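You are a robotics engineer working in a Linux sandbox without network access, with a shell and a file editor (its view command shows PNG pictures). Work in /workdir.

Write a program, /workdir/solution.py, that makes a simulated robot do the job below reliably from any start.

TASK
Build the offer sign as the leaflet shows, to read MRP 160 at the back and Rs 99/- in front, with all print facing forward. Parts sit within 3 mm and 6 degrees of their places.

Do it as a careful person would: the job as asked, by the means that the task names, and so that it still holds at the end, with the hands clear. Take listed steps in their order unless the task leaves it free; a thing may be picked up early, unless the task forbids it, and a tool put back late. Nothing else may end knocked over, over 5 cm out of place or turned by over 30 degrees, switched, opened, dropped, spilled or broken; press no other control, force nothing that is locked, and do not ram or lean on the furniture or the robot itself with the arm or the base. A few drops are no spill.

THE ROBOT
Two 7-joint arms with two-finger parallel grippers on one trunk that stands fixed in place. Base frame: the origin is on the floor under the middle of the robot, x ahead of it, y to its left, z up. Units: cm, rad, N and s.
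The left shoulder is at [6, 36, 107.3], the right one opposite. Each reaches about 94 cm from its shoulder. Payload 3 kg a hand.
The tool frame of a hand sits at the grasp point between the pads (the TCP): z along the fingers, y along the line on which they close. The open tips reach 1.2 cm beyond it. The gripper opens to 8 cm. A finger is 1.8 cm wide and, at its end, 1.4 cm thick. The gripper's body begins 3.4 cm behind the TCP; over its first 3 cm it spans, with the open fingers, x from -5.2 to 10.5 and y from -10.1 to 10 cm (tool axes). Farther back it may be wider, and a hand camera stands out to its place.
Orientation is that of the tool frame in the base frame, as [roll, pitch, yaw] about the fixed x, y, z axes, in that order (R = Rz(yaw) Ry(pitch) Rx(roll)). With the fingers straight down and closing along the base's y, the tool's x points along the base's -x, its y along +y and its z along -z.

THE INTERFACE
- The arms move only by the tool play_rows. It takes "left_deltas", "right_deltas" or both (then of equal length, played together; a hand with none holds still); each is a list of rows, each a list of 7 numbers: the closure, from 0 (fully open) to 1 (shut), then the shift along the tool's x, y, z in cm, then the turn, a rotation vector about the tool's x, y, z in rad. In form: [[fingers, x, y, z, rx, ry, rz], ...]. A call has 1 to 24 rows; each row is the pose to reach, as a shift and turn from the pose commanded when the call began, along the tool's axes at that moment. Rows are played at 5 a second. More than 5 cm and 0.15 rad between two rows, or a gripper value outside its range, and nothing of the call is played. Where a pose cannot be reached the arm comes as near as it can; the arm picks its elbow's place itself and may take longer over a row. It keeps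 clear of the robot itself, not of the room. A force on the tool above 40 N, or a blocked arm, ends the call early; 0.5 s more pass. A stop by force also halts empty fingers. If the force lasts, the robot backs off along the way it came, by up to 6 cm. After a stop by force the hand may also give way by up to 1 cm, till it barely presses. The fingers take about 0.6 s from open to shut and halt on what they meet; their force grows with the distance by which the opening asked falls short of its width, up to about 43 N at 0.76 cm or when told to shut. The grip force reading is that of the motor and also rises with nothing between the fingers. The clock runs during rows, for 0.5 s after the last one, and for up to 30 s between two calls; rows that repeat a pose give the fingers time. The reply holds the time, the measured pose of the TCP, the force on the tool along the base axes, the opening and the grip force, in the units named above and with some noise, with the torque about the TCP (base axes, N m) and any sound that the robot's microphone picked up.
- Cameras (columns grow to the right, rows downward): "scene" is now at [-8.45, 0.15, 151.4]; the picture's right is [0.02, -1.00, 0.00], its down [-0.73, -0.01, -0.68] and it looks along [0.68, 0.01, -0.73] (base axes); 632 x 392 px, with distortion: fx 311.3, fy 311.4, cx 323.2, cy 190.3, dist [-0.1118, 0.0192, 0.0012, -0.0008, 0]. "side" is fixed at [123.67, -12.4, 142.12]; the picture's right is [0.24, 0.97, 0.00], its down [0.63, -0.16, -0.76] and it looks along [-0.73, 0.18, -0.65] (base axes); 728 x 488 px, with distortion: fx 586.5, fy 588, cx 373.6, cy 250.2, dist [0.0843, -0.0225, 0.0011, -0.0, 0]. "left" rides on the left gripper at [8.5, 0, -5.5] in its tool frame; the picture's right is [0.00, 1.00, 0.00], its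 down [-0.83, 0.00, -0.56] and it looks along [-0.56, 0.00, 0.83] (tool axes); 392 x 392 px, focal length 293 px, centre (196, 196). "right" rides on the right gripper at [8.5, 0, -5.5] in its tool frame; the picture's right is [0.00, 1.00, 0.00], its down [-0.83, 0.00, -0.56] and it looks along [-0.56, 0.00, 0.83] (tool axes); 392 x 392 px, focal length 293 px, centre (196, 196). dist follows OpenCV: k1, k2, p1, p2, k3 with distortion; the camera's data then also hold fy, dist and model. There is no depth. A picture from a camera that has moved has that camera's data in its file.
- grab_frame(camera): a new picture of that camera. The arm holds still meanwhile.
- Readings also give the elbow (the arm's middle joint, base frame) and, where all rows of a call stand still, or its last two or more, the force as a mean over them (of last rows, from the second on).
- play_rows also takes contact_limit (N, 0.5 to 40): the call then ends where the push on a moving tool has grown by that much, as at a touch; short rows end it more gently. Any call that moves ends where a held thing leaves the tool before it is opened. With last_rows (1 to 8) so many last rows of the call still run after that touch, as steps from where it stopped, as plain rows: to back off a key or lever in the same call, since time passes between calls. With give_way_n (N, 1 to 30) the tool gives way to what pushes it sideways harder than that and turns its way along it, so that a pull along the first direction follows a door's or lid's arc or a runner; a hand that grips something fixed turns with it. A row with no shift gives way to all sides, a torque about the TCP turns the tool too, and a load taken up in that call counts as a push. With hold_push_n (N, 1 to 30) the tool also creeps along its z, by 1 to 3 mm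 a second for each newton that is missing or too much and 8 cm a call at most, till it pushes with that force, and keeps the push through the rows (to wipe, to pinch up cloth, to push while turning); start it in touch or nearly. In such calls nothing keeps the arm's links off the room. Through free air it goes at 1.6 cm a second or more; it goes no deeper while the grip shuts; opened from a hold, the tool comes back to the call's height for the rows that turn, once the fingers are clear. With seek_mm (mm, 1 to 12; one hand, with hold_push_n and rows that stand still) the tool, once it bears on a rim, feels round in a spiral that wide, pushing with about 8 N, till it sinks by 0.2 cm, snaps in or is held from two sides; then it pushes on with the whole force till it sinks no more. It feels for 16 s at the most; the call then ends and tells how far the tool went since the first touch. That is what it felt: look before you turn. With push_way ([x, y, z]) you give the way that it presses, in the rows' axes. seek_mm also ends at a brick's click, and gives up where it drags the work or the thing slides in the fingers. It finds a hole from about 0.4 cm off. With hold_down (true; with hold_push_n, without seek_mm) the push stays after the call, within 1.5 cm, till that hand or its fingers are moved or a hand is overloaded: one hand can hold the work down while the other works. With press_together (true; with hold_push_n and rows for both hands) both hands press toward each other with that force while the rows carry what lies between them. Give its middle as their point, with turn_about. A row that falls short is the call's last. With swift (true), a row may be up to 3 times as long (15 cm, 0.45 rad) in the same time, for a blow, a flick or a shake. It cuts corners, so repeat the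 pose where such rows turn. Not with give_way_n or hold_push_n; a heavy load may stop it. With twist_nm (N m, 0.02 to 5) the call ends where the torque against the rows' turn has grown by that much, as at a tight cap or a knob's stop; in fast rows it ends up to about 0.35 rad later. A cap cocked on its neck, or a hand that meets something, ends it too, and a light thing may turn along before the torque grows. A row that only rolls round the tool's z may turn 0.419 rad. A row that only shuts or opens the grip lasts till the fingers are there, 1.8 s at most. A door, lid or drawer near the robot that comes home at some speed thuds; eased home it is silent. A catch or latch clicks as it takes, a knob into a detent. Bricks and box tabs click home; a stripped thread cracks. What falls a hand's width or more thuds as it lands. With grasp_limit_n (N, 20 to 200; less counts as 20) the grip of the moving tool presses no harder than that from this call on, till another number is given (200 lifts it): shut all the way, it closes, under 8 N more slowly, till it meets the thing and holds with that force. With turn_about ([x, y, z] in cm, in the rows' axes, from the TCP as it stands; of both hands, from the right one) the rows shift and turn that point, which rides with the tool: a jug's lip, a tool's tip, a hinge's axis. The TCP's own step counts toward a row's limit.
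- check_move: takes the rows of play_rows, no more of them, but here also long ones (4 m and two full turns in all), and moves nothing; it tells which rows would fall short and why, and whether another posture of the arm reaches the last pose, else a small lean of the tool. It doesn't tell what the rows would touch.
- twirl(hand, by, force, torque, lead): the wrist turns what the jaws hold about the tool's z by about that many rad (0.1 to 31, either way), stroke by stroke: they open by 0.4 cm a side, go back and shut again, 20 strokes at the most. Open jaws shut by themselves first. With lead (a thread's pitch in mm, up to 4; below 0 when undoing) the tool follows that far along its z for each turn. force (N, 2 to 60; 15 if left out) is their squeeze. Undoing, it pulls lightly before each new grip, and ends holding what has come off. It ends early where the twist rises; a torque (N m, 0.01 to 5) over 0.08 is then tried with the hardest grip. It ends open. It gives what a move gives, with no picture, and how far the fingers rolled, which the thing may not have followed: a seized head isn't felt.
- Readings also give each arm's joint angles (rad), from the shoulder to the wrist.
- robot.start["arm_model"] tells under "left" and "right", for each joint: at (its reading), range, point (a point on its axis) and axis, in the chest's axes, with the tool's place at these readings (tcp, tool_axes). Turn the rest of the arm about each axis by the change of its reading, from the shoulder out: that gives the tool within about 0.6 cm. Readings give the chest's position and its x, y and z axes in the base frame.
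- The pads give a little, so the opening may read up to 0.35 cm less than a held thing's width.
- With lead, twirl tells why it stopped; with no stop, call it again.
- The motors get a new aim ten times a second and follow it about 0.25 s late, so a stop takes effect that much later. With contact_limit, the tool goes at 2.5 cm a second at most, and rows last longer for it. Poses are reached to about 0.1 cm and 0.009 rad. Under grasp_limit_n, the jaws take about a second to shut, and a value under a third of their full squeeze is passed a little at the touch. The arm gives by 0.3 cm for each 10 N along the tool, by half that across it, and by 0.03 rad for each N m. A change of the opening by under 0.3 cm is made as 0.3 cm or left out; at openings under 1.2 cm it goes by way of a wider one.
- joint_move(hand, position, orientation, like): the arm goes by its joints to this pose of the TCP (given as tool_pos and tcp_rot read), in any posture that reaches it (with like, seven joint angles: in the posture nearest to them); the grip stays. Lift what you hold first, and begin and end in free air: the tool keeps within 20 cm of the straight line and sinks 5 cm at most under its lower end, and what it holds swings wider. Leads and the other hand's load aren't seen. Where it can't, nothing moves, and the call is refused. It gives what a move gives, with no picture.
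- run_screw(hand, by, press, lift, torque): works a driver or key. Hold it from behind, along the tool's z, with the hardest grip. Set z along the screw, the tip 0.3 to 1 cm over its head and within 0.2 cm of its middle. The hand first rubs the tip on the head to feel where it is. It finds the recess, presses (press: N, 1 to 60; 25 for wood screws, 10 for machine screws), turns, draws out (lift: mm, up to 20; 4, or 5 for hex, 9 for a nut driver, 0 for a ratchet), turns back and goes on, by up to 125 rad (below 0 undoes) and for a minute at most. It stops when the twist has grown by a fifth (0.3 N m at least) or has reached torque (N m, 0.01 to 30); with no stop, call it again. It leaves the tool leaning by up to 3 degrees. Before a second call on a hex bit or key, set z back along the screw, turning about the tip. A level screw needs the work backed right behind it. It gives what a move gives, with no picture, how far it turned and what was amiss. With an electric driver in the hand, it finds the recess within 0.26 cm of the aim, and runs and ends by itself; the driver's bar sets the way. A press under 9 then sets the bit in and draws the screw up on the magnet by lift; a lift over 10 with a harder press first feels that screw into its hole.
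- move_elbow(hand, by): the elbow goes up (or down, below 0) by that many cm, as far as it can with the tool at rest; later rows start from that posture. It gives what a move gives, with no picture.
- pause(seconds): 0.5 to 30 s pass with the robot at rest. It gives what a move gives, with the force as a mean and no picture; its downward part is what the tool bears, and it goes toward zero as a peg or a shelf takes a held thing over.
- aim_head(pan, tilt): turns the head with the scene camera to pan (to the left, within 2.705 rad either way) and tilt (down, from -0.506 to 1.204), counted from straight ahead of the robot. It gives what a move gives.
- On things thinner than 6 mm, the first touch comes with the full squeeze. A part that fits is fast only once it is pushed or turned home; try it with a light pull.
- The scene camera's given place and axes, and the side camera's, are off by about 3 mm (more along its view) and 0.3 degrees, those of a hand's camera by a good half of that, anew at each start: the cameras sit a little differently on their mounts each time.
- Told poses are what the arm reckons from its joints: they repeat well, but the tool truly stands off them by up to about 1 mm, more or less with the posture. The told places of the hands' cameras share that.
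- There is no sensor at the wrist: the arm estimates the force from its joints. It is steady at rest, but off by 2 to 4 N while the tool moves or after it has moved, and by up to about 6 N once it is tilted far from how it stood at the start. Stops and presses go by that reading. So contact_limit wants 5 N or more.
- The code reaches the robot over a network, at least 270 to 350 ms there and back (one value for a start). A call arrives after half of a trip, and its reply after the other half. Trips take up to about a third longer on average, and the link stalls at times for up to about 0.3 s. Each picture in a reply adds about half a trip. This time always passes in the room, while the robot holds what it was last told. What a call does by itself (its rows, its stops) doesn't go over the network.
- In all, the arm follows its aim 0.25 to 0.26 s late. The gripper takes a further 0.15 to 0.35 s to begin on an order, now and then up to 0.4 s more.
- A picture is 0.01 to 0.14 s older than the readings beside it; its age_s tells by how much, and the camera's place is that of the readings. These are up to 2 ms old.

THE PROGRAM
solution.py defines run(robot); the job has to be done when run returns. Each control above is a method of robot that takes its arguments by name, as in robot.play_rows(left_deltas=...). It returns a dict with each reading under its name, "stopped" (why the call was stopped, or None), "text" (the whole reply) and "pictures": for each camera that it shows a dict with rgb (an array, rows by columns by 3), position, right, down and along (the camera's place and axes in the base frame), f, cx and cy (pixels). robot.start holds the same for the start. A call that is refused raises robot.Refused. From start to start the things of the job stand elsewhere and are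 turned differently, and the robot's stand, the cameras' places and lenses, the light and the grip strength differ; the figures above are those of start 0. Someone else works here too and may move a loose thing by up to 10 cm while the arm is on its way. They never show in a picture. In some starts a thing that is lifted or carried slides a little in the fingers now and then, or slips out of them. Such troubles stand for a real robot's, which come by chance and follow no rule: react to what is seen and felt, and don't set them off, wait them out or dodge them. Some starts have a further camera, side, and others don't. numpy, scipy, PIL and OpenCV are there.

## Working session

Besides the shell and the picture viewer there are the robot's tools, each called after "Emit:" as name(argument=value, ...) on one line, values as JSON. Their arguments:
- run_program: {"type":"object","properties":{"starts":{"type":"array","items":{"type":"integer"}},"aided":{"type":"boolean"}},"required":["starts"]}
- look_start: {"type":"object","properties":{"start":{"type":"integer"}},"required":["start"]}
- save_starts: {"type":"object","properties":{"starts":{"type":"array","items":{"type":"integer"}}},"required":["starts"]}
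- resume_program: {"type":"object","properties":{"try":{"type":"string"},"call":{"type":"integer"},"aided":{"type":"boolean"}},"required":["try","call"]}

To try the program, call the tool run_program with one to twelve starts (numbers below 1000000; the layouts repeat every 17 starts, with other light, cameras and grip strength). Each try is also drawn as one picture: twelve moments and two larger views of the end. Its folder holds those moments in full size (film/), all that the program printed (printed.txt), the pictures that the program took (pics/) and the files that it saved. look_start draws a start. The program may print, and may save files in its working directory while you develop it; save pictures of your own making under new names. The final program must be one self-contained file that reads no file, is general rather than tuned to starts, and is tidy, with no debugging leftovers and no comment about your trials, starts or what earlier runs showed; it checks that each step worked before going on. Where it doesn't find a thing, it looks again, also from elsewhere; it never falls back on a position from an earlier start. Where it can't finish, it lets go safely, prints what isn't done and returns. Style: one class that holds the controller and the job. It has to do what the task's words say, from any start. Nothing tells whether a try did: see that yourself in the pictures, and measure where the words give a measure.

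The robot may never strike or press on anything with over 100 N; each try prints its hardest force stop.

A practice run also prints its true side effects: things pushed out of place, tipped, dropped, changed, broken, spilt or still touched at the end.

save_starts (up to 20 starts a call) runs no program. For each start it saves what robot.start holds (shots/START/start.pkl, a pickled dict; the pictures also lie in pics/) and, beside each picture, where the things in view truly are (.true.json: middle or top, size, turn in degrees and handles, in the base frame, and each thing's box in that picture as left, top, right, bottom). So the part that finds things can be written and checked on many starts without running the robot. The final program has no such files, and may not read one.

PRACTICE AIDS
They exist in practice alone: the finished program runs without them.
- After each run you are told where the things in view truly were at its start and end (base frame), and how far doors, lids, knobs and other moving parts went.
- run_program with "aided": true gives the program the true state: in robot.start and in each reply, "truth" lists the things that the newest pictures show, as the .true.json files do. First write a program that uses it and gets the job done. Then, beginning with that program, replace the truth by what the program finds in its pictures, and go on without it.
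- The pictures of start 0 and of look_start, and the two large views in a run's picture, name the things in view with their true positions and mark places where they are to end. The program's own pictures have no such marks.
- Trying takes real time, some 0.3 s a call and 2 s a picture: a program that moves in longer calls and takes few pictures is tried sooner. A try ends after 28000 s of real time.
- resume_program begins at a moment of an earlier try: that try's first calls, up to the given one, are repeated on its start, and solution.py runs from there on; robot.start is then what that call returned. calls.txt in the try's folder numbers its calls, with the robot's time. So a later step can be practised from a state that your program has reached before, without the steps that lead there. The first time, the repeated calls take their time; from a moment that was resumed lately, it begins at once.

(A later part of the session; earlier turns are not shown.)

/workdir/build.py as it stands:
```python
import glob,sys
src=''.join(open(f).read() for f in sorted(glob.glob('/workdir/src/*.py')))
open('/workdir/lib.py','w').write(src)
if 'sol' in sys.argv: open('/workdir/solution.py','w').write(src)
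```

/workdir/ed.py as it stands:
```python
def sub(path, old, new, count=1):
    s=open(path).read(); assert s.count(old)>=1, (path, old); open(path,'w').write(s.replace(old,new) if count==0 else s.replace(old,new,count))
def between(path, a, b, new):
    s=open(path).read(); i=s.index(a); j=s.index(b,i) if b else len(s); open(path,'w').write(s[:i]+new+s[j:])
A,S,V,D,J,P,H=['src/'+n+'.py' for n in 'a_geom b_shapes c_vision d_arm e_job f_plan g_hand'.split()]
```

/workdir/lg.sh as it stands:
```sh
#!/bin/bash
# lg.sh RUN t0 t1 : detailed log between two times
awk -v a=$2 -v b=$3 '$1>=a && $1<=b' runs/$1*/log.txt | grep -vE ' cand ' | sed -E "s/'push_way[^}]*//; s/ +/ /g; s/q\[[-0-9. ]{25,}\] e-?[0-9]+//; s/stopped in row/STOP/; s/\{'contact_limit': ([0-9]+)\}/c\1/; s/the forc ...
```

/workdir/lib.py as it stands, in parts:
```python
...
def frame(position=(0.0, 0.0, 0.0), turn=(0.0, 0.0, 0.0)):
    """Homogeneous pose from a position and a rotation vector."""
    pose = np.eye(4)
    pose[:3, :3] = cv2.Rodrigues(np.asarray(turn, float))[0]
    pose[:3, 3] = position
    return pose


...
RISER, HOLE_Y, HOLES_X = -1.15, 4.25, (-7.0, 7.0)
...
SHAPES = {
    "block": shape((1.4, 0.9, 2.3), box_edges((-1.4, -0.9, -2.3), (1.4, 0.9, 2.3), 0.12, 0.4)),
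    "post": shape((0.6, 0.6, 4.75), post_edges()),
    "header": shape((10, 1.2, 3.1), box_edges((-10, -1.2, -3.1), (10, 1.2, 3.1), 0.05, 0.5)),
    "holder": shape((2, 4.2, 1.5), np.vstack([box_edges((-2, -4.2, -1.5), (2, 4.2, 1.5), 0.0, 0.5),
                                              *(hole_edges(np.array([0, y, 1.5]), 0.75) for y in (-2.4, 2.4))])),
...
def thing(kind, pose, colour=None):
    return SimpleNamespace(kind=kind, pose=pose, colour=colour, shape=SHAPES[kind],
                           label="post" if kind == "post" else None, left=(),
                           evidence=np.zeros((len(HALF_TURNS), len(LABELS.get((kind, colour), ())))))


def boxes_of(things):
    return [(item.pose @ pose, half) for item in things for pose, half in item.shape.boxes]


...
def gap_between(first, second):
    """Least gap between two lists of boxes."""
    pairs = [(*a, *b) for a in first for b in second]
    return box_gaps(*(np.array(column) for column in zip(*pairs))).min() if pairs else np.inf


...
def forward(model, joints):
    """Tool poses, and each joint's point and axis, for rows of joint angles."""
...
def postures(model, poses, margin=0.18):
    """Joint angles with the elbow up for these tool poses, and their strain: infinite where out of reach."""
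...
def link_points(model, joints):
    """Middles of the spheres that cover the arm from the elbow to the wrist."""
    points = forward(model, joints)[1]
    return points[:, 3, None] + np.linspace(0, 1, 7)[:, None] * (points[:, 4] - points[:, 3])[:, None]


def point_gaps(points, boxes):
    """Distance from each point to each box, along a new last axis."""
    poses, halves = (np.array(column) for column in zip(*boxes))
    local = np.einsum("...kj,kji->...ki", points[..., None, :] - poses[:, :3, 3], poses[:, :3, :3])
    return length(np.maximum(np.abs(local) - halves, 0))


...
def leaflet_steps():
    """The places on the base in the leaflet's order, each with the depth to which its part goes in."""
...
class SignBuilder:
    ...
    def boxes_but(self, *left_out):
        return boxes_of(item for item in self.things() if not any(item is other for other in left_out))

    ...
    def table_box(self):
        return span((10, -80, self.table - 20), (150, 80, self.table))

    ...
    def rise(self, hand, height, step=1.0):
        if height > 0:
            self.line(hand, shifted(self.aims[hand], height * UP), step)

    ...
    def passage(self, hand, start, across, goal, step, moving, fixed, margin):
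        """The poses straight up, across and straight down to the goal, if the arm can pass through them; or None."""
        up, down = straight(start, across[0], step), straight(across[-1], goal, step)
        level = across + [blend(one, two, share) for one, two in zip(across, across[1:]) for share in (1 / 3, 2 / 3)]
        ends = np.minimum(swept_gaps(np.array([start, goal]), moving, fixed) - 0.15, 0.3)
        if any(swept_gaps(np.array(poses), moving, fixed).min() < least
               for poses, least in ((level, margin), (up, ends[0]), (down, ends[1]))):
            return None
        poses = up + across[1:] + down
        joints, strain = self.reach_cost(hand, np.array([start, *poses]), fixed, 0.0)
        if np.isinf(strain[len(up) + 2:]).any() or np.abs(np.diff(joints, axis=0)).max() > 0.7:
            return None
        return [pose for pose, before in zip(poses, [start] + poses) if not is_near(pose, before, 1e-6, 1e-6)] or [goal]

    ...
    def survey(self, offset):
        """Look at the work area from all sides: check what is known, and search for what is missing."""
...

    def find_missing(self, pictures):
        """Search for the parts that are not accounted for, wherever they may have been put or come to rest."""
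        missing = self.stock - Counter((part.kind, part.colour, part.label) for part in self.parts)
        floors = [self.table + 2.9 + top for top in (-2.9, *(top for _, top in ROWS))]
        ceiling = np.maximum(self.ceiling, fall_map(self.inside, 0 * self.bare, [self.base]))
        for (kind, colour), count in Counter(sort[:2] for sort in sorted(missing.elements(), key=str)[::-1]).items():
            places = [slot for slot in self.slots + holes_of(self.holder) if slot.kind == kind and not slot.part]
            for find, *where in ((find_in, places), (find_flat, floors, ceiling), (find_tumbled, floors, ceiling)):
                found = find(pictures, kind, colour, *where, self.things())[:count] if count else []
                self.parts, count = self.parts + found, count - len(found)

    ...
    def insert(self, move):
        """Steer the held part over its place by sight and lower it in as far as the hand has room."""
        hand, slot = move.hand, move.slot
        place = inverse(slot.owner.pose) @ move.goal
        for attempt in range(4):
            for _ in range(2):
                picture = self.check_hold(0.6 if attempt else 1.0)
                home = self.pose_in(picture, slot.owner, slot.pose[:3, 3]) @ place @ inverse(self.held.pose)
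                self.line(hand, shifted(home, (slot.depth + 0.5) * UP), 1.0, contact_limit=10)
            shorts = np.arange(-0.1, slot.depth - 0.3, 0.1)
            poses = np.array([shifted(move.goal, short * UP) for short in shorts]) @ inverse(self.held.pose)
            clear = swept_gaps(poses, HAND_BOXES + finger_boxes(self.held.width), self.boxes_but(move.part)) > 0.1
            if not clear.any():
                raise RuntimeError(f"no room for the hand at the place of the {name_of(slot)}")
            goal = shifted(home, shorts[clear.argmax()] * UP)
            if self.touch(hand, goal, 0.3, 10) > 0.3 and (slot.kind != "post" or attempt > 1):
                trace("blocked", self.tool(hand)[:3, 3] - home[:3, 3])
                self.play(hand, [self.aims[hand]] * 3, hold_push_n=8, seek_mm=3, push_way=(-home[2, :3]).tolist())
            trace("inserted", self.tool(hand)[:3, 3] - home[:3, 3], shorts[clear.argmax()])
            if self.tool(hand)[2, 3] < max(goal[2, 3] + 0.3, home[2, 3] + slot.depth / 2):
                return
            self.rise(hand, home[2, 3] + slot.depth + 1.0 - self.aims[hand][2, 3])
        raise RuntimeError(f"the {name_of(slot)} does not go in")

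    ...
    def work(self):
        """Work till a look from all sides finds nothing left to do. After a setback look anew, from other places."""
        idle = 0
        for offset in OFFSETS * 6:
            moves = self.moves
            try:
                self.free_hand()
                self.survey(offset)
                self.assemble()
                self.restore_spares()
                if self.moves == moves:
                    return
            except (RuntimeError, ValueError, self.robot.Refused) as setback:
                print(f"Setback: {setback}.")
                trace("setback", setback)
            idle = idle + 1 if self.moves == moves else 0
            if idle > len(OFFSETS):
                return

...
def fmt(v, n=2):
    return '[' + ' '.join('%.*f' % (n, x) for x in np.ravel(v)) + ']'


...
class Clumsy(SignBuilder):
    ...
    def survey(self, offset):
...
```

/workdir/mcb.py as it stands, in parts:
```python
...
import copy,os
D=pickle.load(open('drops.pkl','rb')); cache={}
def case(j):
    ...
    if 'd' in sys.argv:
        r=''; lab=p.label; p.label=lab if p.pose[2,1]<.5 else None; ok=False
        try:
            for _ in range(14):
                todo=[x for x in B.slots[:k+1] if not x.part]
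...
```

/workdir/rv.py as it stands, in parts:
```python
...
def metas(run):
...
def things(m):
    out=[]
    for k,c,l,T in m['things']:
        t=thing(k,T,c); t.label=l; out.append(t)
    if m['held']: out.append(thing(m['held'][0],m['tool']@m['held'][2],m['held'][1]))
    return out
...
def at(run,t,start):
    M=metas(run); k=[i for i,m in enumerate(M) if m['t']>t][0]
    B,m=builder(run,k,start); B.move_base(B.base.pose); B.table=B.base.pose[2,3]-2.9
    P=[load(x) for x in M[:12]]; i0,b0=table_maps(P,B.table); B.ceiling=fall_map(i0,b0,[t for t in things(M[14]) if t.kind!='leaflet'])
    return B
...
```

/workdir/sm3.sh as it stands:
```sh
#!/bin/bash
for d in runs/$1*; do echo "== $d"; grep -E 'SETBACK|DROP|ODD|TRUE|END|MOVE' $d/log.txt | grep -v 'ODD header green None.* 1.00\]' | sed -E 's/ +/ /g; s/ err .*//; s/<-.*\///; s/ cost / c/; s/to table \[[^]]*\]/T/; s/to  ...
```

Emit:
run_program(starts=[125,126,127,128,129,130], aided=true)

```text
start 125: the program ran to its end; ended at 1729 s after 955 calls; force stops 0; side effects: none; picture: runs/036_start125/film.png
truly, at the start (base frame, cm): sign base middle [57.8, 7.1, 76.9], turned 0.0 degrees; red word block middle [77.3, -8.4, 76.3], turned -159.0 degrees; white one block middle [49.5, -7.0, 76.3], turned -53.0 degrees; white six block middle [63.0, -6.8, 76.3], turned 2.0 degrees; white zero block middle [44.3, 17.3, 76.3], turned 112.0 degrees; green word block middle [71.6, -6.3, 76.3], turned -127.0 degrees; yellow nine block middle [71.6, 2.0, 76.3], turned 131.0 degrees; yellow nine block middle [54.9, 17.3, 76.3], turned 1.0 degrees; yellow stroke block middle [78.8, -3.5, 76.3], turned -151.0 degrees; sign post middle [67.3, 19.6, 79.3], turned -66.0 degrees; sign post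 middle [71.7, 21.5, 79.3], turned -66.0 degrees; sign header middle [47.8, 23.7, 77.1], turned -8.0 degrees; sign leaflet middle [58.0, 40.4, 87.3], turned 5.0 degrees; white eight block middle [43.2, 1.5, 76.3], turned -4.0 degrees; post holder middle [69.5, 20.6, 75.5], turned 114.0 degrees; yellow five block middle [72.5, 8.5, 76.3], turned -2.0 degrees
truly, at the end (base frame, cm): sign base middle [57.6, 7.1, 76.9], turned 0.0 degrees; red word block middle [51.0, 7.6, 80.9], turned 0.0 degrees; white one block middle [55.4, 7.6, 80.9], turned 0.0 degrees; white six block middle [59.8, 7.6, 80.9], turned 0.0 degrees; white zero block middle [64.2, 7.6, 80.9], turned 0.0 degrees; green word block middle [51.0, 3.0, 77.1], turned -1.0 degrees; yellow nine block middle [59.8, 3.0, 77.1], turned 0.0 degrees; yellow nine block middle [55.4, 3.0, 77.1], turned 1.0 degrees; yellow stroke block middle [64.2, 3.0, 77.1], turned 0.0 degrees; sign post middle [64.6, 11.4, 81.5], turned -91.0 degrees; sign post middle [50.6, 11.4, 81.5], turned -163.0 degrees; sign header middle [57.7, 11.4, 87.6], turned 0.0 degrees; sign leaflet middle [58.0, 40.4, 87.3], turned 5.0 degrees
Setback: the part slipped out of the fingers.
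Setback: the part slipped out of the fingers.
Setback: the part slipped out of the fingers.
Setback: the part slipped out of the fingers.
Setback: the part slipped out of the fingers.
The sign is built.

start 126: the program ran to its end; ended at 1551 s after 848 calls; force stops 0; side effects: none; picture: runs/036_start126/film.png
truly, at the start (base frame, cm): sign base middle [62.2, 2.6, 76.9], turned -1.0 degrees; red word block middle [46.8, -9.1, 76.3], turned 45.0 degrees; white one block middle [45.9, 1.9, 76.3], turned -57.0 degrees; white six block middle [82.6, 3.2, 76.3], turned 95.0 degrees; white zero block middle [42.5, 7.7, 76.3], turned 17.0 degrees; green word block middle [56.6, -16.0, 76.3], turned 128.0 degrees; yellow nine block middle [68.4, -6.9, 76.3], turned 164.0 degrees; yellow nine block middle [66.8, -15.6, 76.3], turned -77.0 degrees; yellow stroke block middle [58.0, -10.2, 76.3], turned 5.0 degrees; sign post middle [76.1, 11.4, 79.3], turned -101.0 degrees; sign post middle [80.9, 10.4, 79.3], turned -101.0 degrees; sign header middle [48.7, 15.4, 77.1], turned 8.0 degrees; sign leaflet middle [67.3, 30.6, 87.3], turned 0.0 degrees; white eight block middle [48.2, -3.5, 76.3], turned -4.0 degrees; post holder middle [78.5, 10.9, 75.5], turned 79.0 degrees; yellow five block middle [77.5, 3.5, 76.3], turned -2.0 degrees
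truly, at the end (base frame, cm): sign base middle [62.2, 2.6, 76.9], turned -1.0 degrees; red word block middle [55.6, 3.1, 80.9], turned -1.0 degrees; white one block middle [60.0, 3.1, 80.9], turned -1.0 degrees; white six block middle [64.4, 3.0, 80.9], turned -1.0 degrees; white zero block middle [68.9, 3.0, 80.9], turned 0.0 degrees; green word block middle [55.6, -1.4, 77.1], turned 0.0 degrees; yellow nine block middle [60.0, -1.5, 77.1], turned -1.0 degrees; yellow nine block middle [64.4, -1.5, 77.1], turned -1.0 degrees; yellow stroke block middle [68.8, -1.6, 77.1], turned -1.0 degrees; sign post middle [55.3, 7.0, 81.5], turned 16.0 degrees; sign post middle [69.3, 6.9, 81.6], turned 63.0 degrees; sign header middle [62.2, 7.0, 87.6], turned 0.0 degrees; sign leaflet middle [67.3, 30.6, 87.3], turned 0.0 degrees
Setback: the part slipped out of the fingers.
Setback: the yellow block 9 is not to be seen.
Setback: the part slipped out of the fingers.
Setback: the part slipped out of the fingers.
Setback: the part slipped out of the fingers.
Setback: the part slipped out of the fingers.
The sign is built.

start 127: the program ran to its end; ended at 981 s after 536 calls; force stops 0; side effects: none; picture: runs/036_start127/film.png
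truly, at the start (base frame, cm): sign base middle [57.6, 2.8, 76.9], turned 0.0 degrees; red word block middle [57.5, -7.4, 76.3], turned -152.0 degrees; white one block middle [39.0, -9.7, 76.3], turned 141.0 degrees; white six block middle [82.4, 7.5, 76.3], turned -119.0 degrees; white zero block middle [41.6, 9.7, 76.3], turned -30.0 degrees; green word block middle [67.3, -14.6, 76.3], turned -125.0 degrees; yellow nine block middle [71.4, -7.9, 76.3], turned 75.0 degrees; yellow nine block middle [49.8, -13.6, 76.3], turned -27.0 degrees; yellow stroke block middle [60.1, -12.3, 76.3], turned 34.0 degrees; sign post middle [71.6, 9.0, 79.3], turned -72.0 degrees; sign post middle [76.2, 10.5, 79.3], turned -72.0 degrees; sign header middle [57.6, 13.4, 77.1], turned 172.0 degrees; sign leaflet middle [56.0, 34.4, 87.3], turned 2.0 degrees; white eight block middle [43.2, -3.5, 76.3], turned -4.0 degrees; post holder middle [73.9, 9.7, 75.5], turned 108.0 degrees
truly, at the end (base frame, cm): sign base middle [57.5, 2.8, 76.9], turned -1.0 degrees; red word block middle [50.9, 3.3, 80.9], turned -1.0 degrees; white one block middle [55.3, 3.3, 80.9], turned -1.0 degrees; white six block middle [59.7, 3.2, 80.9], turned -1.0 degrees; white zero block middle [64.2, 3.2, 80.9], turned -1.0 degrees; green word block middle [50.9, -1.3, 77.1], turned 0.0 degrees; yellow nine block middle [59.7, -1.4, 77.1], turned -1.0 degrees; yellow nine block middle [55.3, -1.3, 77.1], turned -1.0 degrees; yellow stroke block middle [64.1, -1.4, 77.1], turned -1.0 degrees; sign post middle [50.6, 7.2, 81.5], turned -3.0 degrees; sign post middle [64.6, 7.0, 81.5], turned 76.0 degrees; sign header middle [57.6, 7.1, 87.6], turned -1.0 degrees; sign leaflet middle [56.0, 34.4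, 87.3], turned 2.0 degrees
Setback: the part slipped out of the fingers.
The sign is built.

start 128: the program ran to its end; ended at 1655 s after 921 calls; force stops 0; side effects: none; picture: runs/036_start128/film.png
truly, at the start (base frame, cm): sign base middle [52.8, 2.1, 76.9], turned 0.0 degrees; red word block middle [71.4, -2.1, 76.3], turned 44.0 degrees; white one block middle [31.7, -7.3, 76.3], turned -179.0 degrees; white six block middle [74.4, 26.0, 76.3], turned 6.0 degrees; white zero block middle [37.8, -13.8, 76.3], turned -148.0 degrees; green word block middle [58.2, -7.4, 76.3], turned -165.0 degrees; yellow nine block middle [66.5, -1.3, 76.3], turned 50.0 degrees; yellow nine block middle [29.2, -15.4, 76.3], turned -86.0 degrees; yellow stroke block middle [38.1, -9.2, 76.3], turned 22.0 degrees; sign post middle [60.4, 13.0, 79.3], turned -95.0 degrees; sign post middle [65.2, 12.6, 79.3], turned -95.0 degrees; sign header middle [41.4, 12.0, 77.1], turned 6.0 degrees; sign leaflet middle [49.2, 32.8, 87.3], turned 2.0 degrees; white eight block middle [38.2, -3.5, 76.3], turned -4.0 degrees; post holder middle [62.8, 12.8, 75.5], turned 85.0 degrees; yellow five block middle [67.5, 3.5, 76.3], turned -2.0 degrees
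truly, at the end (base frame, cm): sign base middle [52.5, 2.3, 76.9], turned 0.0 degrees; red word block middle [45.9, 2.8, 80.9], turned 0.0 degrees; white one block middle [50.3, 2.8, 80.9], turned 0.0 degrees; white six block middle [54.7, 2.8, 80.9], turned 0.0 degrees; white zero block middle [59.1, 2.8, 80.9], turned 0.0 degrees; green word block middle [45.9, -1.8, 77.1], turned 0.0 degrees; yellow nine block middle [50.3, -1.8, 77.1], turned 0.0 degrees; yellow nine block middle [54.7, -1.8, 77.1], turned 0.0 degrees; yellow stroke block middle [59.1, -1.8, 77.1], turned 0.0 degrees; sign post middle [45.5, 6.6, 81.5], turned 124.0 degrees; sign post middle [59.5, 6.6, 81.5], turned -120.0 degrees; sign header middle [52.5, 6.7, 87.6], turned 0.0 degrees; sign leaflet middle [49.2, 32.8, 87.3], turned 2.0 degrees
Setback: the part slipped out of the fingers.
Setback: the part slipped out of the fingers.
Setback: the right arm was stopped: stopped in row 2 (right hand): the arm was blocked; the commanded pose is now the measured one.
Setback: the part slipped out of the fingers.
The sign is built.

start 129: the program ran to its end; ended at 1278 s after 685 calls; force stops 1, the hardest at 40 N; side effects: none; picture: runs/036_start129/film.png
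truly, at the start (base frame, cm): sign base middle [62.8, 2.1, 76.9], turned 0.0 degrees; red word block middle [87.6, 11.8, 76.3], turned -20.0 degrees; white one block middle [38.6, -11.6, 76.3], turned 124.0 degrees; white six block middle [75.3, -8.4, 76.3], turned 59.0 degrees; white zero block middle [55.9, -11.0, 76.3], turned 167.0 degrees; green word block middle [61.6, -7.2, 76.3], turned -139.0 degrees; yellow nine block middle [68.2, -7.3, 76.3], turned 119.0 degrees; yellow nine block middle [80.1, -10.8, 76.3], turned 149.0 degrees; yellow stroke block middle [77.2, -16.1, 76.3], turned 172.0 degrees; sign post middle [72.1, 18.1, 79.3], turned -114.0 degrees; sign post middle [76.5, 16.1, 79.3], turned -114.0 degrees; sign header middle [53.7, 16.0, 77.1], turned -15.0 degrees; sign leaflet middle [68.3, 32.5, 87.3], turned -2.0 degrees; white eight block middle [48.2, -3.5, 76.3], turned -4.0 degrees; post holder middle [74.3, 17.1, 75.5], turned 66.0 degrees; yellow five block middle [77.5, 3.5, 76.3], turned -2.0 degrees
truly, at the end (base frame, cm): sign base middle [62.8, 2.1, 76.9], turned 0.0 degrees; red word block middle [56.2, 2.5, 80.9], turned 0.0 degrees; white one block middle [60.6, 2.6, 80.9], turned 0.0 degrees; white six block middle [65.0, 2.6, 80.9], turned 0.0 degrees; white zero block middle [69.4, 2.6, 80.9], turned 0.0 degrees; green word block middle [56.2, -2.0, 77.1], turned 0.0 degrees; yellow nine block middle [65.0, -2.1, 77.1], turned 0.0 degrees; yellow nine block middle [60.6, -2.0, 77.1], turned 0.0 degrees; yellow stroke block middle [69.4, -2.0, 77.1], turned 0.0 degrees; sign post middle [69.8, 6.4, 81.5], turned 0.0 degrees; sign post middle [55.8, 6.4, 81.5], turned 18.0 degrees; sign header middle [62.8, 6.5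, 87.6], turned 0.0 degrees; sign leaflet middle [68.3, 32.5, 87.3], turned -2.0 degrees
Setback: the part slipped out of the fingers.
Setback: the part slipped out of the fingers.
Setback: the yellow block 9 is not where it should be.
Setback: the part slipped out of the fingers.
The sign is built.

start 130: the program ran to its end; ended at 1582 s after 845 calls; force stops 0; side effects: none; picture: runs/036_start130/film.png
truly, at the start (base frame, cm): sign base middle [57.8, 2.1, 76.9], turned 0.0 degrees; red word block middle [61.3, 18.4, 76.3], turned -82.0 degrees; white one block middle [42.5, 4.6, 76.3], turned 165.0 degrees; white six block middle [44.3, 0.1, 76.3], turned -172.0 degrees; white zero block middle [61.0, -8.7, 76.3], turned 75.0 degrees; green word block middle [56.6, 11.3, 76.3], turned 88.0 degrees; yellow nine block middle [47.6, 13.0, 76.3], turned -4.0 degrees; yellow nine block middle [45.5, -11.4, 76.3], turned -41.0 degrees; yellow stroke block middle [56.4, -7.7, 76.3], turned 175.0 degrees; sign post middle [77.1, 10.3, 79.3], turned -102.0 degrees; sign post middle [81.7, 9.2, 79.3], turned -102.0 degrees; sign header middle [36.6, 3.3, 77.1], turned -82.0 degrees; sign leaflet middle [54.2, 32.1, 87.3], turned 3.0 degrees; white eight block middle [43.2, -3.5, 76.3], turned -4.0 degrees; yellow five block middle [72.5, 3.5, 76.3], turned -2.0 degrees
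truly, at the end (base frame, cm): sign base middle [57.7, 2.1, 76.9], turned 0.0 degrees; red word block middle [51.1, 2.6, 80.9], turned 0.0 degrees; white one block middle [55.5, 2.6, 80.9], turned 0.0 degrees; white six block middle [59.8, 2.5, 80.9], turned -1.0 degrees; white zero block middle [64.2, 2.6, 80.9], turned 0.0 degrees; green word block middle [51.0, -2.0, 77.1], turned 0.0 degrees; yellow nine block middle [55.4, -2.0, 77.1], turned 0.0 degrees; yellow nine block middle [59.8, -2.0, 77.1], turned -1.0 degrees; yellow stroke block middle [64.3, -2.0, 77.1], turned 0.0 degrees; sign post middle [64.7, 6.3, 81.5], turned 18.0 degrees; sign post middle [50.7, 6.4, 81.5], turned -30.0 degrees; sign header middle [57.7, 6.3, 87.6], turned 0.0 degrees; sign leaflet middle [54.2, 32.1, 87.3], turned 3.0 degrees
Setback: the part slipped out of the fingers.
Setback: the part slipped out of the fingers.
Setback: the part slipped out of the fingers.
Setback: the part slipped out of the fingers.
Setback: the part slipped out of the fingers.
The sign is built.
```

```bash
cd /workdir && ./sm3.sh 036
```

```text
== runs/036_start125
 209 SETBACK slip| 273 ODD block white 1 [54.1 -6.3 75.4] up[-1.00 -0.00 0.00]| 273 1 l T w1.8/1.8 c17.5| 335 1 l T w1.8/1.8 c16.7 30->60| 552 DROP 9 [55.8 3.3 80.9]| 556 SETBACK slip| 614 ODD block yellow 9 [54.8 3.0 77.4] up[0.45 -0.02 0.89]| 614 0 l T w1.8/1.8 c0.7| 658 6 l T w1.8/1.8 c0.7| 691 1 l T w1.8/1.8 c0.7| 723 9 l T w1.8/1.8 c16.6 3->30| 885 DROP 9 [55.7 3.3 81.3]| 889 SETBACK slip| 989 DROP 9 [55.9 3.5 81.0]| 993 SETBACK slip|1054 ODD block yellow None [57.3 -3.1 74.8] up[-0.00 1.00 0.00]|1054 9 l T w2.8/2.8 c7.4|1133 None l T w4.6/4.6 c24.6 20->20|1188 None l T w2.8/2.8 c15.8 30->60|1238 9 l T w1.8/1.8 c29.9 40->50|1278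 9 l T w1.8/1.8 c19.7 30->60|1378 SETBACK slip|1444 ODD block yellow None [69.3 -4.7 74.8] up[0.00 1.00 0.00]|1444 None r T w2.8/2.8 c16.3 30->60|1728 END|
== runs/036_start126
 371 DROP 9 [60.0 -0.9 82.8]| 375 SETBACK slip| 438 TRUE yellow nine block [65.2, -3.2, 76.9] 90| 438 9 r T w2.8/2.8 c7.5| 531 SETBACK the yellow block 9 is not to be seen <- next_move| 600 ODD block yellow None [65.2 -2.5 76.9] up[-0.00 -1.00 0.00]| 600 None r T w2.8/3.7 c16.7 40->50| 644 SETBACK slip| 704 ODD block yellow 9 [66.0 -12.4 75.0] up[0.00 -1.00 0.00]| 704 9 l T w2.8/2.8 c20.7| 754 9 l T w2.8/2.8 c21.6 30->60| 817 DROP 9 [64.3 -1.0 81.6]| 821 SETBACK slip| 900 ODD block yellow 9 [69.6 -7.7 75.4] up[-1.00 -0.00 -0.00]| 900 9 r T w1.8/1.8 c21.9 30->60| 972 SETBACK slip|1061 ODD block yellow None [69.6 -0.9 77.2] up[0.46 0.89 -0.01]|1061 TRUE yellow nine block [69.6, -0.7, 76.9] 90|1061 None r T w4.6/4.6 c22.2 28->0|1106 SETBACK slip|1168 ODD block yellow None [67.8 -7.5 74.9] up[0.00 1.00 0.00]|1168 None r T w2.8/2.8 c21.2|1238 None l T w2.8/2.8 c16.2 30->60|1551 END|
== runs/036_start127
 223 6 l T w2.8/4.4 c8.2 10->10| 249 6 l T w3.4/0.0 c0.2 10->10| 461 DROP 9 [60.2 -0.9 82.6]| 464 SETBACK slip| 529 ODD block yellow None [57.1 -4.7 75.0] up[0.00 1.00 -0.00]| 529 None r T w4.6/4.6 c23.5 10->10| 603 None r T w2.8/2.8 c15.8 30->60| 811 BLEACH r T w2.4/2.4 c11.1 20->20| 980 END|
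== runs/036_start128
 384 9 r T w2.8/2.8 c7.8| 447 DROP 9 [54.8 -1.5 81.6]| 451 SETBACK slip| 512 ODD block yellow 9 [54.6 -0.9 77.4] up[-0.01 -0.61 0.79]| 512 0 l T w1.8/1.8 c0.7| 560 6 l T w1.8/1.8 c0.7| 592 1 l T w1.8/1.8 c0.7| 623 9 l T w2.8/2.8 c15.5 3->40| 755 DROP 9 [54.7 -1.9 81.3]| 759 SETBACK slip| 823 ODD block yellow 9 [50.4 -6.6 74.9] up[0.00 -1.00 -0.00]| 823 9 r T w2.8/2.8 c21.7 30->60| 872 SETBACK the r arm was stopped: stopped in row 2 (right hand): the arm was b|1002 DROP 9 [54.4 -1.1 82.0]|1006 SETBACK slip|1069 ODD block yellow 9 [54.5 -1.5 78.1] up[-0.57 -0.46 0.68]|1069 0 r T w1.8/1.8 c0.7|1125 6 r T w1.8/1.8 c0.7|1166 1 r T w1.8/1.8 c0.7|1204 9 r T w1.8/1.8 c2.2|1256 9 l T w1.8/2.6 c17.7 29->50|1655 END|
== runs/036_start129
 353 DROP 9 [60.9 -1.5 81.4]| 356 SETBACK slip| 434 ODD block yellow 9 [60.8 -1.5 77.8] up[0.58 0.00 0.82]| 434 9 l T w1.8/1.8 c19.3 15->50| 499 DROP 9 [60.5 -1.9 81.0]| 503 SETBACK slip| 573 ODD block yellow 9 [64.6 -2.7 77.5] up[-1.00 0.00 -0.00]| 573 9 l T w4.6/6.5 c21.2| 638 SETBACK the yellow block 9 is not where it should be confirm| 722 ODD block yellow 9 [45.1 -12.0 75.5] up[-1.00 -0.00 -0.00]| 757 DROP 9 [60.7 -1.5 82.8]| 761 SETBACK slip| 820 ODD block yellow 9 [45.1 -12.0 75.5] up[-1.00 -0.00 -0.00]| 820 ODD block yellow None [58.7 -12.4 75.0] up[0.00 1.00 -0.00]| 820 9 l T w1.8/1.8 c19.7 30->60| 906 None l T w4.6/4.6 c21.3| 966 None l T w2.8/2.8 c15.8 30->60|1277 END|
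== runs/036_start130
 108 6 l T w2.8/2.8 c6.6| 360 DROP 9 [55.5 -1.5 82.1]| 364 SETBACK slip| 430 ODD block yellow 9 [57.9 -0.9 76.8] up[-0.00 -1.00 -0.00]| 430 9 l T w4.6/4.6 c25.4 20->20| 491 9 r T w2.8/2.8 c7.5| 579 9 r T w2.8/2.8 c21.6 30->60| 645 DROP 9 [60.5 -1.7 81.6]| 648 SETBACK slip| 743 ODD block yellow None [55.8 -8.7 76.2] up[0.00 -0.00 1.00]| 743 ODD block yellow 9 [58.3 -7.1 75.5] up[0.77 -0.64 -0.01]| 743 9 l T w4.6/4.6 c22.5 20->20| 766 9 l T w4.7/0.0 c18.7 16->28| 785 9 r T w1.8/1.8 c20.1 30->60| 865 DROP 9 [59.9 -1.7 80.9]| 869 SETBACK slip| 932 ODD block yellow None [63.0 -2.3 76.8] up[0.00 -1.00 0.00]| 932 None l T w2.8/2.8 c22.8 10->10|1006 None r T w2.8/2.8 c16.2 30->60|1203 SETBACK slip|1271 ODD post grey post [62.3 12.8 74.4] up[-1.00 -0.00 -0.00]|1321 post l S w1.2/2.5 c17.5 30->60|1383 SETBACK slip|1581 END|
```

```bash
cd /workdir && ./lg.sh 036_start129 590 640 150 | grep -v ' pic '; grep -n 'limit\b' runs/036_start129/log.txt | grep -v contact_limit | cut -c1-200; echo; ./lg.sh 036_start128 850 873 150 | grep -v ' pic '; echo; awk '$1>436 && $1<440' runs/036_start126/log.txt | grep cand | cut -c1-120
```

```text
 601.3 r 0 elbow [40.00 -18.46 100.20] o8.01 g0 F[0 -1 0]  
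 603.6 r 7 [37.00 -29.19 106.14] o8.01 g0 F[0 -0 0]  
 604.9 r 0 elbow [37.00 -29.22 106.13] o8.01 g0 F[0 -1 0]  
 607.2 r 7 [34.02 -39.99 112.07] o8.01 g0 F[1 -0 -1]  
 609.3 l 6 [62.83 16.17 104.99] o7.11 g0 F[1 0 1]  
 611.4 l 6 [64.55 -2.64 85.95] o7.11 g0 F[1 1 0]  
 613.0 l 1 c10 [64.59 -2.63 83.92] o7.11 g0 F[0 -0 1]  
 613.0 base q[0.98] moved [0.06 0.02 0.02][-0.0 -0.0 0.0] err [0.07 0.02 0.07] yaw 0.0 tilt 0.0/0
 613.0 confirm 9 q[0.98] moved [0.01 -0.02 0.00][0.0 0.0 -0.5] err [-0.01 0.02 0.06] yaw -136.9 tilt 90.0/90
 616.1 l 4 c8 [64.66 -2.66 80.00] o7.11 g0 F[0 -0 3]  
 616.1 confirm 9 q[0.58] moved [0.00 -0.00 0.00][0.0 0.0 0.2] err [-0.01 0.02 0.07] yaw -135.2 tilt 90.0/90
 618.2 l 3 c8 [64.63 -2.66 77.94] o7.11 g0 F[0 -0 1]  
 618.2 confirm 9 q[0.00] moved [0.00 0.00 0.00][0.0 0.0 0.0] err [-0.01 0.02 0.07] yaw -135.2 tilt 90.0/90
 622.5 l 3 [64.64 -2.66 77.97] o4.79 g22 F[0 -0 1]  
 623.7 l 2 [64.62 -2.68 79.32] o4.79 g22 F[1 0 -1]  
 623.7 hold 9 q[] moved [0.00 0.00 0.00][0.0 0.0 0.0] err [0.06 0.02 0.05] yaw -139.7 tilt 90.0/90
 627.5 l 10 [44.91 -11.93 83.68] o4.79 g22 F[1 0 1]  
 630.5 l 2 c10 [45.00 -11.95 78.17] o4.79 g22 F[0 -1 1]  
 630.5 hold 9 q[0.45 0.45] moved [-0.01 -0.01 0.03][-0.0 0.0 0.0] err [0.01 -0.05 0.09] yaw -8.8 tilt 90.2/90
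 632.7 l 2 c10 [44.99 -11.98 76.87] o4.79 g22 F[1 0 0]  
 634.9 l 5 c7 [45.05 -12.02 76.01] o4.79 g22 F[0 0 1]  STOP 5 (left hand): touch
 636.7 l 3 [45.06 -12.02 76.01] o6.19 g0 F[0 0 1]  
 638.8 l 6 [45.02 -12.02 82.00] o6.19 g0 F[0 -1 0]  
 638.8 confirm 9 q[0.44] moved [0.06 0.02 -0.00][-0.0 -0.0 -0.0] err [-0.04 0.02 0.05] yaw 14.4 tilt 90.0/90
 638.8 SETBACK the yellow block 9 is not where it should be <- put/put/confirm
811: 904.1   . play l 3  [60.57 -2.05 79.69] o2.24 g0 F[2 1 1] q[0.4 0.8 0.2 1.7 -0.2 0.7 -2.4] e23 stopped in row 1 (left hand): the force on the tool passed its limit a 

 850.4 r 9 c6 [50.82 -7.83 75.52] o4.22 g0 F[-0 -2 0]  STOP 9 (right hand): touch
 851.4 r 1 [50.82 -7.84 75.61] o4.22 g0 F[-0 -1 1]  
 851.4 confirm 9 q[1.00] moved [0.00 -0.02 0.01][-0.0 -0.0 -0.2] err [-0.00 -0.01 0.06] yaw -0.7 tilt 90.0/90
 853.8 r 3 [50.82 -7.84 75.60] o2.77 g35 F[-0 -1 1]  
 855.0 r 2 [50.87 -7.82 76.90] o2.77 g35 F[-0 -1 0]  
 855.0 hold 9 q[1.00] moved [0.02 0.01 0.01][-0.1 0.0 0.0] err [0.00 -0.04 0.06] yaw 0.4 tilt 89.8/90
 857.7 r 0 elbow [50.87 -7.84 76.97] o2.77 g35 F[-1 -0 -0]  
 860.5 r 10 [55.68 -8.03 92.99] o2.77 g35 F[-0 -2 -1]  
 863.4 r 10 [67.38 -8.58 93.00] o2.77 g35 F[2 -2 -1]  
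 864.5 r 0 elbow [67.35 -8.62 92.90] o2.77 g35 F[3 -1 -2]  
 867.1 r 9 [74.39 -8.92 85.06] o2.77 g35 F[5 -2 -0]  
 870.1 r 2 c10 [74.39 -9.03 79.75] o2.77 g35 F[4 -1 -1]  
 870.1 hold 9 q[0.96] moved [-0.00 0.00 -0.00][-0.0 -0.1 0.0] err [-0.07 0.01 -0.01] yaw 0.2 tilt 0.2/0
 872.7 r 2 c10 [74.40 -8.96 80.33] o2.77 g35 F[4 -1 -1]  STOP 2 (right hand): the arm was blocked; the commanded pose 
 872.7 SETBACK the right arm was stopped: STOP 2 (right hand): the arm was blocked; the commanded pose is now the measured one <- put/put/lower/line

 438.7   . cand leaflet None [67.2 30.8 87.4] s1.22 q2.15
 438.7   . cand leaflet None [77.3 30.7 87.5] s0.86 q1.75
 438.7   . cand leaflet None [67.6 23.6 87.2] s0.73 q1.26
 438.7   . cand leaflet None [58.2 30.8 87.5] s0.70 q1.38
 438.7   . cand block yellow [60.0 -1.7 77.4] s0.00 q0.39
 438.7   . cand block yellow [64.3 -1.7 76.9] s0.00 q0.25
 438.7   . cand block yellow [68.9 -1.9 77.5] s0.00 q0.35
 438.7   . cand block yellow [65.3 -3.5 77.6] s0.81 q0.55
```

```bash
cd /workdir && ./lg.sh 036_start129 893 907 190 | grep -v ' pic '; awk '$1>=857 && $1<=880' runs/036_start128/log.txt | grep play | cut -c1-150; grep -n -B2 -A2 'force on the tool passed' runs/036_start129/calls.txt | cut -c1-250 | head; python - <<'E'
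from rv import *
M=metas('036_start129'); print([(i,m['camera'],round(m['t'])) for i,m in enumerate(M) if 893<m['t']<910 or 612<m['t']<640])
E
```

```text
 893.9 l 2 c10 [60.60 -2.07 82.80] o1.74 g22 F[-0 0 1]  
 893.9 hold 9 q[1.00] moved [0.01 -0.00 0.00][-0.0 -0.0 -0.0] err [-0.01 0.00 0.10] yaw 0.1 tilt 0.1/0
 893.9 base q[0.95] moved [0.07 -0.01 0.04][0.0 -0.0 -0.1] err [0.08 -0.01 0.09] yaw -0.1 tilt 0.0/0
 896.0 l 2 c10 [60.66 -2.09 81.15] o1.74 g22 F[2 0 1]  
 896.0 hold 9 q[1.00] moved [0.00 -0.00 0.01][-0.0 0.0 -0.0] err [-0.04 -0.01 0.12] yaw 0.2 tilt 0.1/0
 896.0 base q[0.94] moved [0.09 -0.00 0.04][-0.0 -0.0 -0.1] err [0.10 -0.01 0.09] yaw -0.0 tilt 0.0/0
 897.6 l 1 c10 [60.67 -2.07 81.17] o1.74 g22 F[2 0 1]  
 899.3 l 4 c10 [60.68 -2.04 80.35] o1.74 g23 F[-1 1 7]  
 899.3 blocked [-0.02 0.01 0.94]
 902.7 l 3 {'hold_push_n': 8, 'seek_mm': 3, } [60.61 -2.06 79.70] o1.74 g22 F[1 -0 2]  STOP 3 (left hand): it sank and bears again, or is held from 
 902.7 inserted [-0.09 -0.01 0.29] [0.60]
 904.1 l 3 [60.57 -2.05 79.69] o2.24 g0 F[2 1 1]  STOP 1 (left hand): the force on the tool passed its limit a 
 906.2 l 6 [60.57 -2.02 85.73] o2.24 g0 F[1 -1 1]  
 906.2 base q[0.94] moved [0.09 -0.00 0.03][0.0 0.0 -0.1] err [0.09 -0.01 0.07] yaw -0.0 tilt 0.0/0
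 906.2 sits 9 q[1.00] moved [-0.02 0.07 0.07][-0.1 0.1 0.1] err [0.07 0.01 0.14] yaw 0.0 tilt 0.2/0
 906.2 MOVE None left to table [51.0 -15.0 74.9] w4.6/4.6 cost 21.3 lean 0->0
 857.7   . play r 0 elbow [50.87 -7.84 76.97] o2.77 g35 F[-1 -0 -0] q[0.2 0.6 0.3 2.2 0.9 0.5 -2.3] e-29  
 860.5   . play r 10  [55.68 -8.03 92.99] o2.77 g35 F[-0 -2 -1] q[0.3 0.2 0.2 2.3 0.6 0.5 -2.2] e-31  
 863.4   . play r 10  [67.38 -8.58 93.00] o2.77 g35 F[2 -2 -1] q[0.9 0.5 -0.5 2.2 -0.1 -0.1 -2.2] e-22  
 864.5   . play r 0 elbow [67.35 -8.62 92.90] o2.77 g35 F[3 -1 -2] q[0.9 0.5 -0.4 2.2 -0.1 -0.1 -2.2] e-22  
 867.1   . play r 9  [74.39 -8.92 85.06] o2.77 g35 F[5 -2 -0] q[1.2 1.1 -0.9 1.9 0.2 -0.4 -2.3] e-10  
 870.1   . play r 2 {'contact_limit': 10} [74.39 -9.03 79.75] o2.77 g35 F[4 -1 -1] q[1.1 1.3 -0.8 1.8 0.2 -0.5 -2.3] e-9  
 872.7   . play r 2 {'contact_limit': 10} [74.40 -8.96 80.33] o2.77 g35 F[4 -1 -1] q[1.2 1.3 -0.8 1.8 0.2 -0.5 -2.3] e-9 stopped in row 2 (right hand)
 876.1   . play r 0 elbow [74.40 -8.96 80.35] o2.77 g35 F[2 -2 -0] q[1.1 1.2 -0.7 1.8 0.4 -0.5 -2.6] e-11 stopped (right hand): the arm was blocked; t
 878.9   . play r 10  [67.94 -6.07 81.73] o2.77 g35 F[2 -1 -1] q[1.1 0.9 -0.5 2.0 0.6 -0.2 -2.2] e-13  
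[(88, 'left', 613), (89, 'left', 616), (90, 'left', 618), (91, 'left', 624), (92, 'left', 630), (93, 'left', 639), (131, 'left', 894), (132, 'left', 896), (133, 'left', 906)]
```

```bash
cd /workdir && cat > d2.py <<'E'
from rv import *
B=at('036_start128',869,128); m=B.models['right']
for q in ([0.3,0.2,0.2,2.3,0.6,0.5,-2.2],[0.9,0.5,-0.5,2.2,-0.1,-0.1,-2.2],[1.2,1.1,-0.9,1.9,0.2,-0.4,-2.3],[1.15,1.3,-0.8,1.8,0.2,-0.5,-2.3]):
    q=np.array([q]); T,pts,_=forward(m,q); L=link_points(m,q)[0]
    print(fmt(T[0,:3,3],1),'z',fmt(T[0,:3,2]),'elbow',fmt(pts[0,3],0),'wrist',fmt(pts[0,4],0),'gap',fmt(point_gaps(L,B.boxes_but()+[B.table_box()]).min(1),1),'plan',fmt(postures(m,T)[0],1),postures(m,T)[1])
print(m.limits.T)
print([(t.kind,t.label,fmt(t.pose[:3,3],0)) for t in B.things()])
E
python d2.py; grep -n 'blocked' runs/036_start128/calls.txt | cut -c1-300 | head -3; awk '$1>=876 && $1<=900' runs/036_start128/log.txt | grep play | cut -c1-150
```

```text
[54.3 -7.7 92.1] z [0.04 0.37 -0.93] elbow [19 -30 137] wrist [45 -15 111] gap [62.7 58.1 52.5 47.1 42.1 37.5 32.6] plan [0.5 0.2 0.0 2.3 0.7 0.5 -2.2] [0.]
[66.1 -10.0 90.3] z [0.58 0.08 -0.81] elbow [22 -22 132] wrist [48 -17 102] gap [56.0 50.3 44.7 39.4 34.5 30.1 26.4] plan [0.3 0.5 0.0 2.0 -1.3 0.1 -1.2] [inf]
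[75.3 -8.5 89.1] z [0.88 -0.01 -0.47] elbow [23 -10 117] wrist [54 -15 93] gap [40.7 35.5 30.8 26.7 23.3 21.1 18.5] plan [0.4 0.7 0.0 1.7 -2.2 0.5 -0.6] [0.2]
[73.0 -6.4 78.0] z [0.86 0.07 -0.51] elbow [24 -9 110] wrist [53 -15 84] gap [33.8 28.1 23.0 18.4 14.8 13.2 9.7] plan [0.4 0.9 0.0 1.6 -2.4 0.5 -0.5] [0.27]
[[-2.86 -1.73 -2.86  0.1  -2.86 -0.58 -3.65]
 [ 2.86  1.73  2.86  3.04  2.86  3.12  2.08]]
[('base', None, '[52 2 77]'), ('leaflet', None, '[49 33 87]'), ('holder', None, '[63 13 76]'), ('header', 'BLEACH', '[41 12 77]'), ('block', '8', '[38 -3 76]'), ('block', '5', '[67 4 76]'), ('block', '/-', '[38 -9 76]'), ('post', 'post', '[60 13 79]'), ('post', 'post', '[65 13 79]'), ('block', 'MRP', '[46 3 81]'), ('block', '1', '[50 3 81]'), ('block', '6', '[55 3 81]'), ('block', '0', '[59 3 81]'), ('block', 'Rs', '[46 -2 77]'), ('block', '9', '[50 -2 77]'), ('block', '9', '[50 -7 75]')]
 876.1   . play r 0 elbow [74.40 -8.96 80.35] o2.77 g35 F[2 -2 -0] q[1.1 1.2 -0.7 1.8 0.4 -0.5 -2.6] e-11 stopped (right hand): the arm was blocked; t
 878.9   . play r 10  [67.94 -6.07 81.73] o2.77 g35 F[2 -1 -1] q[1.1 0.9 -0.5 2.0 0.6 -0.2 -2.2] e-13  
 882.1   . play r 0 elbow [67.93 -5.96 81.80] o2.77 g35 F[2 -1 -2] q[0.8 0.8 -0.5 1.8 -1.4 -0.0 -0.4] e-18  
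 884.9   . play r 10  [60.67 -2.71 87.82] o2.77 g35 F[0 -1 0] q[0.5 0.5 0.1 2.0 -0.5 0.4 -0.5] e-26  
 887.5   . play r 9  [54.86 -0.49 88.29] o2.77 g34 F[0 -0 -1] q[0.5 0.4 0.2 2.0 -0.1 0.7 -0.1] e-26  
 890.1   . play r 9  [53.52 -4.64 88.30] o2.77 g35 F[-1 -0 -1] q[0.3 0.3 0.3 2.3 0.6 0.5 0.1] e-29  
 892.7   . play r 9  [52.18 -8.92 88.32] o2.77 g34 F[-0 0 1] q[0.0 0.3 0.4 2.3 1.2 0.6 0.2] e-32  
 895.5   . play r 9  [51.03 -12.63 85.41] o2.77 g35 F[-1 -2 -0] q[-0.1 0.4 0.3 2.4 1.5 0.9 0.5] e-35  
 898.6   . play r 2 {'contact_limit': 10} [51.01 -12.66 79.77] o2.77 g35 F[0 -1 -0] q[-0.1 0.5 0.3 2.3 1.5 0.9 0.4] e-35  
```

```bash
cd /workdir && python - <<'E'
from ed import *
sub(H,'''push_way=(-home[2, :3]).tolist())
''','''push_way=(-home[2, :3]).tolist())
                self.rise(hand, goal[2, 3] - self.aims[hand][2, 3])
''')
sub(J,'''        if np.isinf(strain[len(up) + 2:]).any() or np.abs(np.diff(joints, axis=0)).max() > 0.7:
            return None
''','''        if (np.isinf(strain[len(up) + 2:]).any() or np.abs(np.diff(joints, axis=0)).max() > 0.7
                or joints[:, 5].min() < min(0.22, *joints[[0, -1], 5] - 0.1)):
            return None
''')
sub(J,'''    def find_missing(self, pictures):''','''    def unseen(self):
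        """How many parts are not accounted for."""
        return sum(self.stock.values()) - len(self.parts)

    def find_missing(self, pictures):''')
sub(H,'''                self.survey(offset)
''','''                self.survey(offset)
                if self.unseen() > 0 and not idle:
                    raise RuntimeError("a part is not to be seen")
''')
E
python build.py; python risk.py; (timeout 500 python mc.py block 30 11 d > o1.txt & timeout 500 python mc.py block 30 12 d > o2.txt; wait); grep -c ok o1.txt o2.txt; grep BAD o1.txt o2.txt | cut -c1-200; tail -qn1 o1.txt o2.txt
```

```text
block 157 rows 18.4 fall 6.5 risk/row 0.0123 risk/carry 0.0113
post 34 rows 17.1 fall 7.0 risk/row 0.0043 risk/carry 0.0034
header 18 rows 14.8 fall 11.5 risk/row 0.0313 risk/carry 0.0282
0:0.027 1:0.005 2:0.008 3:0.005 4:0.006 5:0.006 6:0.010 7:0.010 8:0.014 9:0.009 10:0.004 11:0.013 12:0.032 13:0.011 14:0.013 15:0.012 16:0.007 t40
o1.txt:30
o2.txt:30
block {True: 30}
block {True: 30}
```

```bash
cd /workdir && cat > drop2.py <<'E'
# drop2.py n: resting poses (base frame) of a post or the header let go near its place
import mujoco, sys, pickle
from lib import *
def box(lo,hi):
    lo,hi=np.array(lo)/100,np.array(hi)/100
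    return '<geom type="box" pos="%g %g %g" size="%g %g %g"/>'%(*(lo+hi)/2,*(hi-lo)/2)
def model(k):
    g=box((-10,RISER,-2.9),(10,5.9,2.9))+box((-10,-5.9,-2.9),(10,RISER,-.9))
    for s in leaflet_steps()[:k]: g+=box(s.pose[:3,3]-SHAPES[s.kind].half,s.pose[:3,3]+SHAPES[s.kind].half)
    body='<geom type="cylinder" size="0.006 0.0475" condim="6" friction="0.5 0.0005 0.0003"/>' if k<10 else '<geom type="box" size="0.1 0.012 0.031"/>'
    return mujoco.MjModel.from_xml_string('<mujoco><option timestep="0.001" cone="elliptic"/><default><geom friction="0.6 0.0005 0.0001" solref="0.005 0.6"/></default><worldbody><geom type="plane" size="1 1 1" pos="0 0 -0.029"/>%s<body><freejoint/>%s</body></worldbody></mujoco>'%(g,body))
n=int(sys.argv[1]); rng=np.random.default_rng(0); Ms={k:model(k) for k in (8,9,10)}; out=[]; tot=Counter()
for _ in range(n):
    k=int(rng.integers(8,11)); m=Ms[k]; d=mujoco.MjData(m); s=leaflet_steps()[k]
    if rng.random()<.6: p=s.pose[:3,3]+(*rng.normal(size=2)*.3,s.depth+.3+rng.random()*2); yaw=rng.normal()*.03; v=rng.normal(size=3)*.05
    else: p=np.array([*(s.pose[:2,3]+rng.normal(size=2)*4),13.5+rng.random()*2]); yaw=rng.normal()*.4; v=rng.normal(size=3)*.08*(1,1,0)
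    d.qpos[:3]=p/100; d.qpos[3:]=(np.cos(yaw/2),0,0,np.sin(yaw/2)); d.qvel[:3]=v; d.qvel[3:]=rng.normal(size=3)*2
    mujoco.mj_forward(m,d)
    if d.ncon: continue
    mujoco.mj_step(m,d,3000)
    T=frame(d.qpos[:3]*100,Rotation.from_quat(np.roll(d.qpos[3:],-1)).as_rotvec())
    on=gap_between(boxes_of([thing(s.kind,T)]),SHAPES['base'].boxes)<.3 or T[2,3]>1
    tot[s.kind,on]+=1
    if on: out.append((k,T))
print(sorted(tot.items())); pickle.dump(out,open('drops2.pkl','wb'))
E
python drop2.py 300; sed -i "s/D=pickle.load(open('drops.pkl','rb'))/D=pickle.load(open(os.environ.get('DR','drops.pkl'),'rb'))/; s/p.label=lab if p.pose\[2,1\]<.5 else None; ok/p.label=lab if p.pose[2,1]<.5 or p.kind!='block' else None; ok/; s/for _ in range(14)/for _ in range(26)/" mcb.py; export DR=drops2.pkl; (timeout 560 python mcb.py 0 45 d > o1.txt &  timeout 560 python mcb.py 45 90 d > o2.txt; wait); cat o1.txt o2.txt | grep -vE '^ok.*\]  (\*[^ ]* ){0,2}[^ ]* t[0-9]*$' | cut -c1-250; cat o1.txt o2.txt | wc -l
```

```text
[(('header', np.False_), 37), (('header', np.True_), 50), (('post', np.False_), 128), (('post', np.True_), 85)]
ok  19 L2 k10 at[-0.5 9.2 -1.7] up[0.00 -1.00 -0.00]  SLIDE4/c2.9r4 *BLEACH:l14/w6.6/c41.8r1 BLEACH:l30/w2.4/c13.2 t35
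ok  25 L8 k10 at[0.1 9.6 -1.7] up[-0.00 -1.00 -0.00]  SLIDE6/c2.1r4 *BLEACH:r50/w6.2/c36.0r1 BLEACH:l40/w2.4/c13.5 t44
[((2, 'flat', True), 21), ((2, 'tilt', True), 17)]
ok  49 L15 k10 at[-1.4 9.5 -1.7] up[0.00 -1.00 -0.00]  SLIDE3/c0.9r4 *BLEACH:r10/w6.2/c39.0r1 *BLEACH:r40/w2.4/c16.3r0 BLEACH:r0/w2.4/c1.2 t33
ok  87 L2 k9 at[0.6 3.6 3.5] up[1.00 -0.05 -0.00]  SLIDE6/c1.9r2 post:l20/w1.2/c16.2 t3
ok  88 L3 k10 at[-0.9 9.5 -1.7] up[-0.00 -1.00 -0.00]  SLIDE3/c1.1r4 *BLEACH:r30/w6.2/c36.0r1 BLEACH:l30/w2.4/c14.1 t23
[((2, 'flat', True), 18), ((2, 'tilt', True), 22)]
80
```

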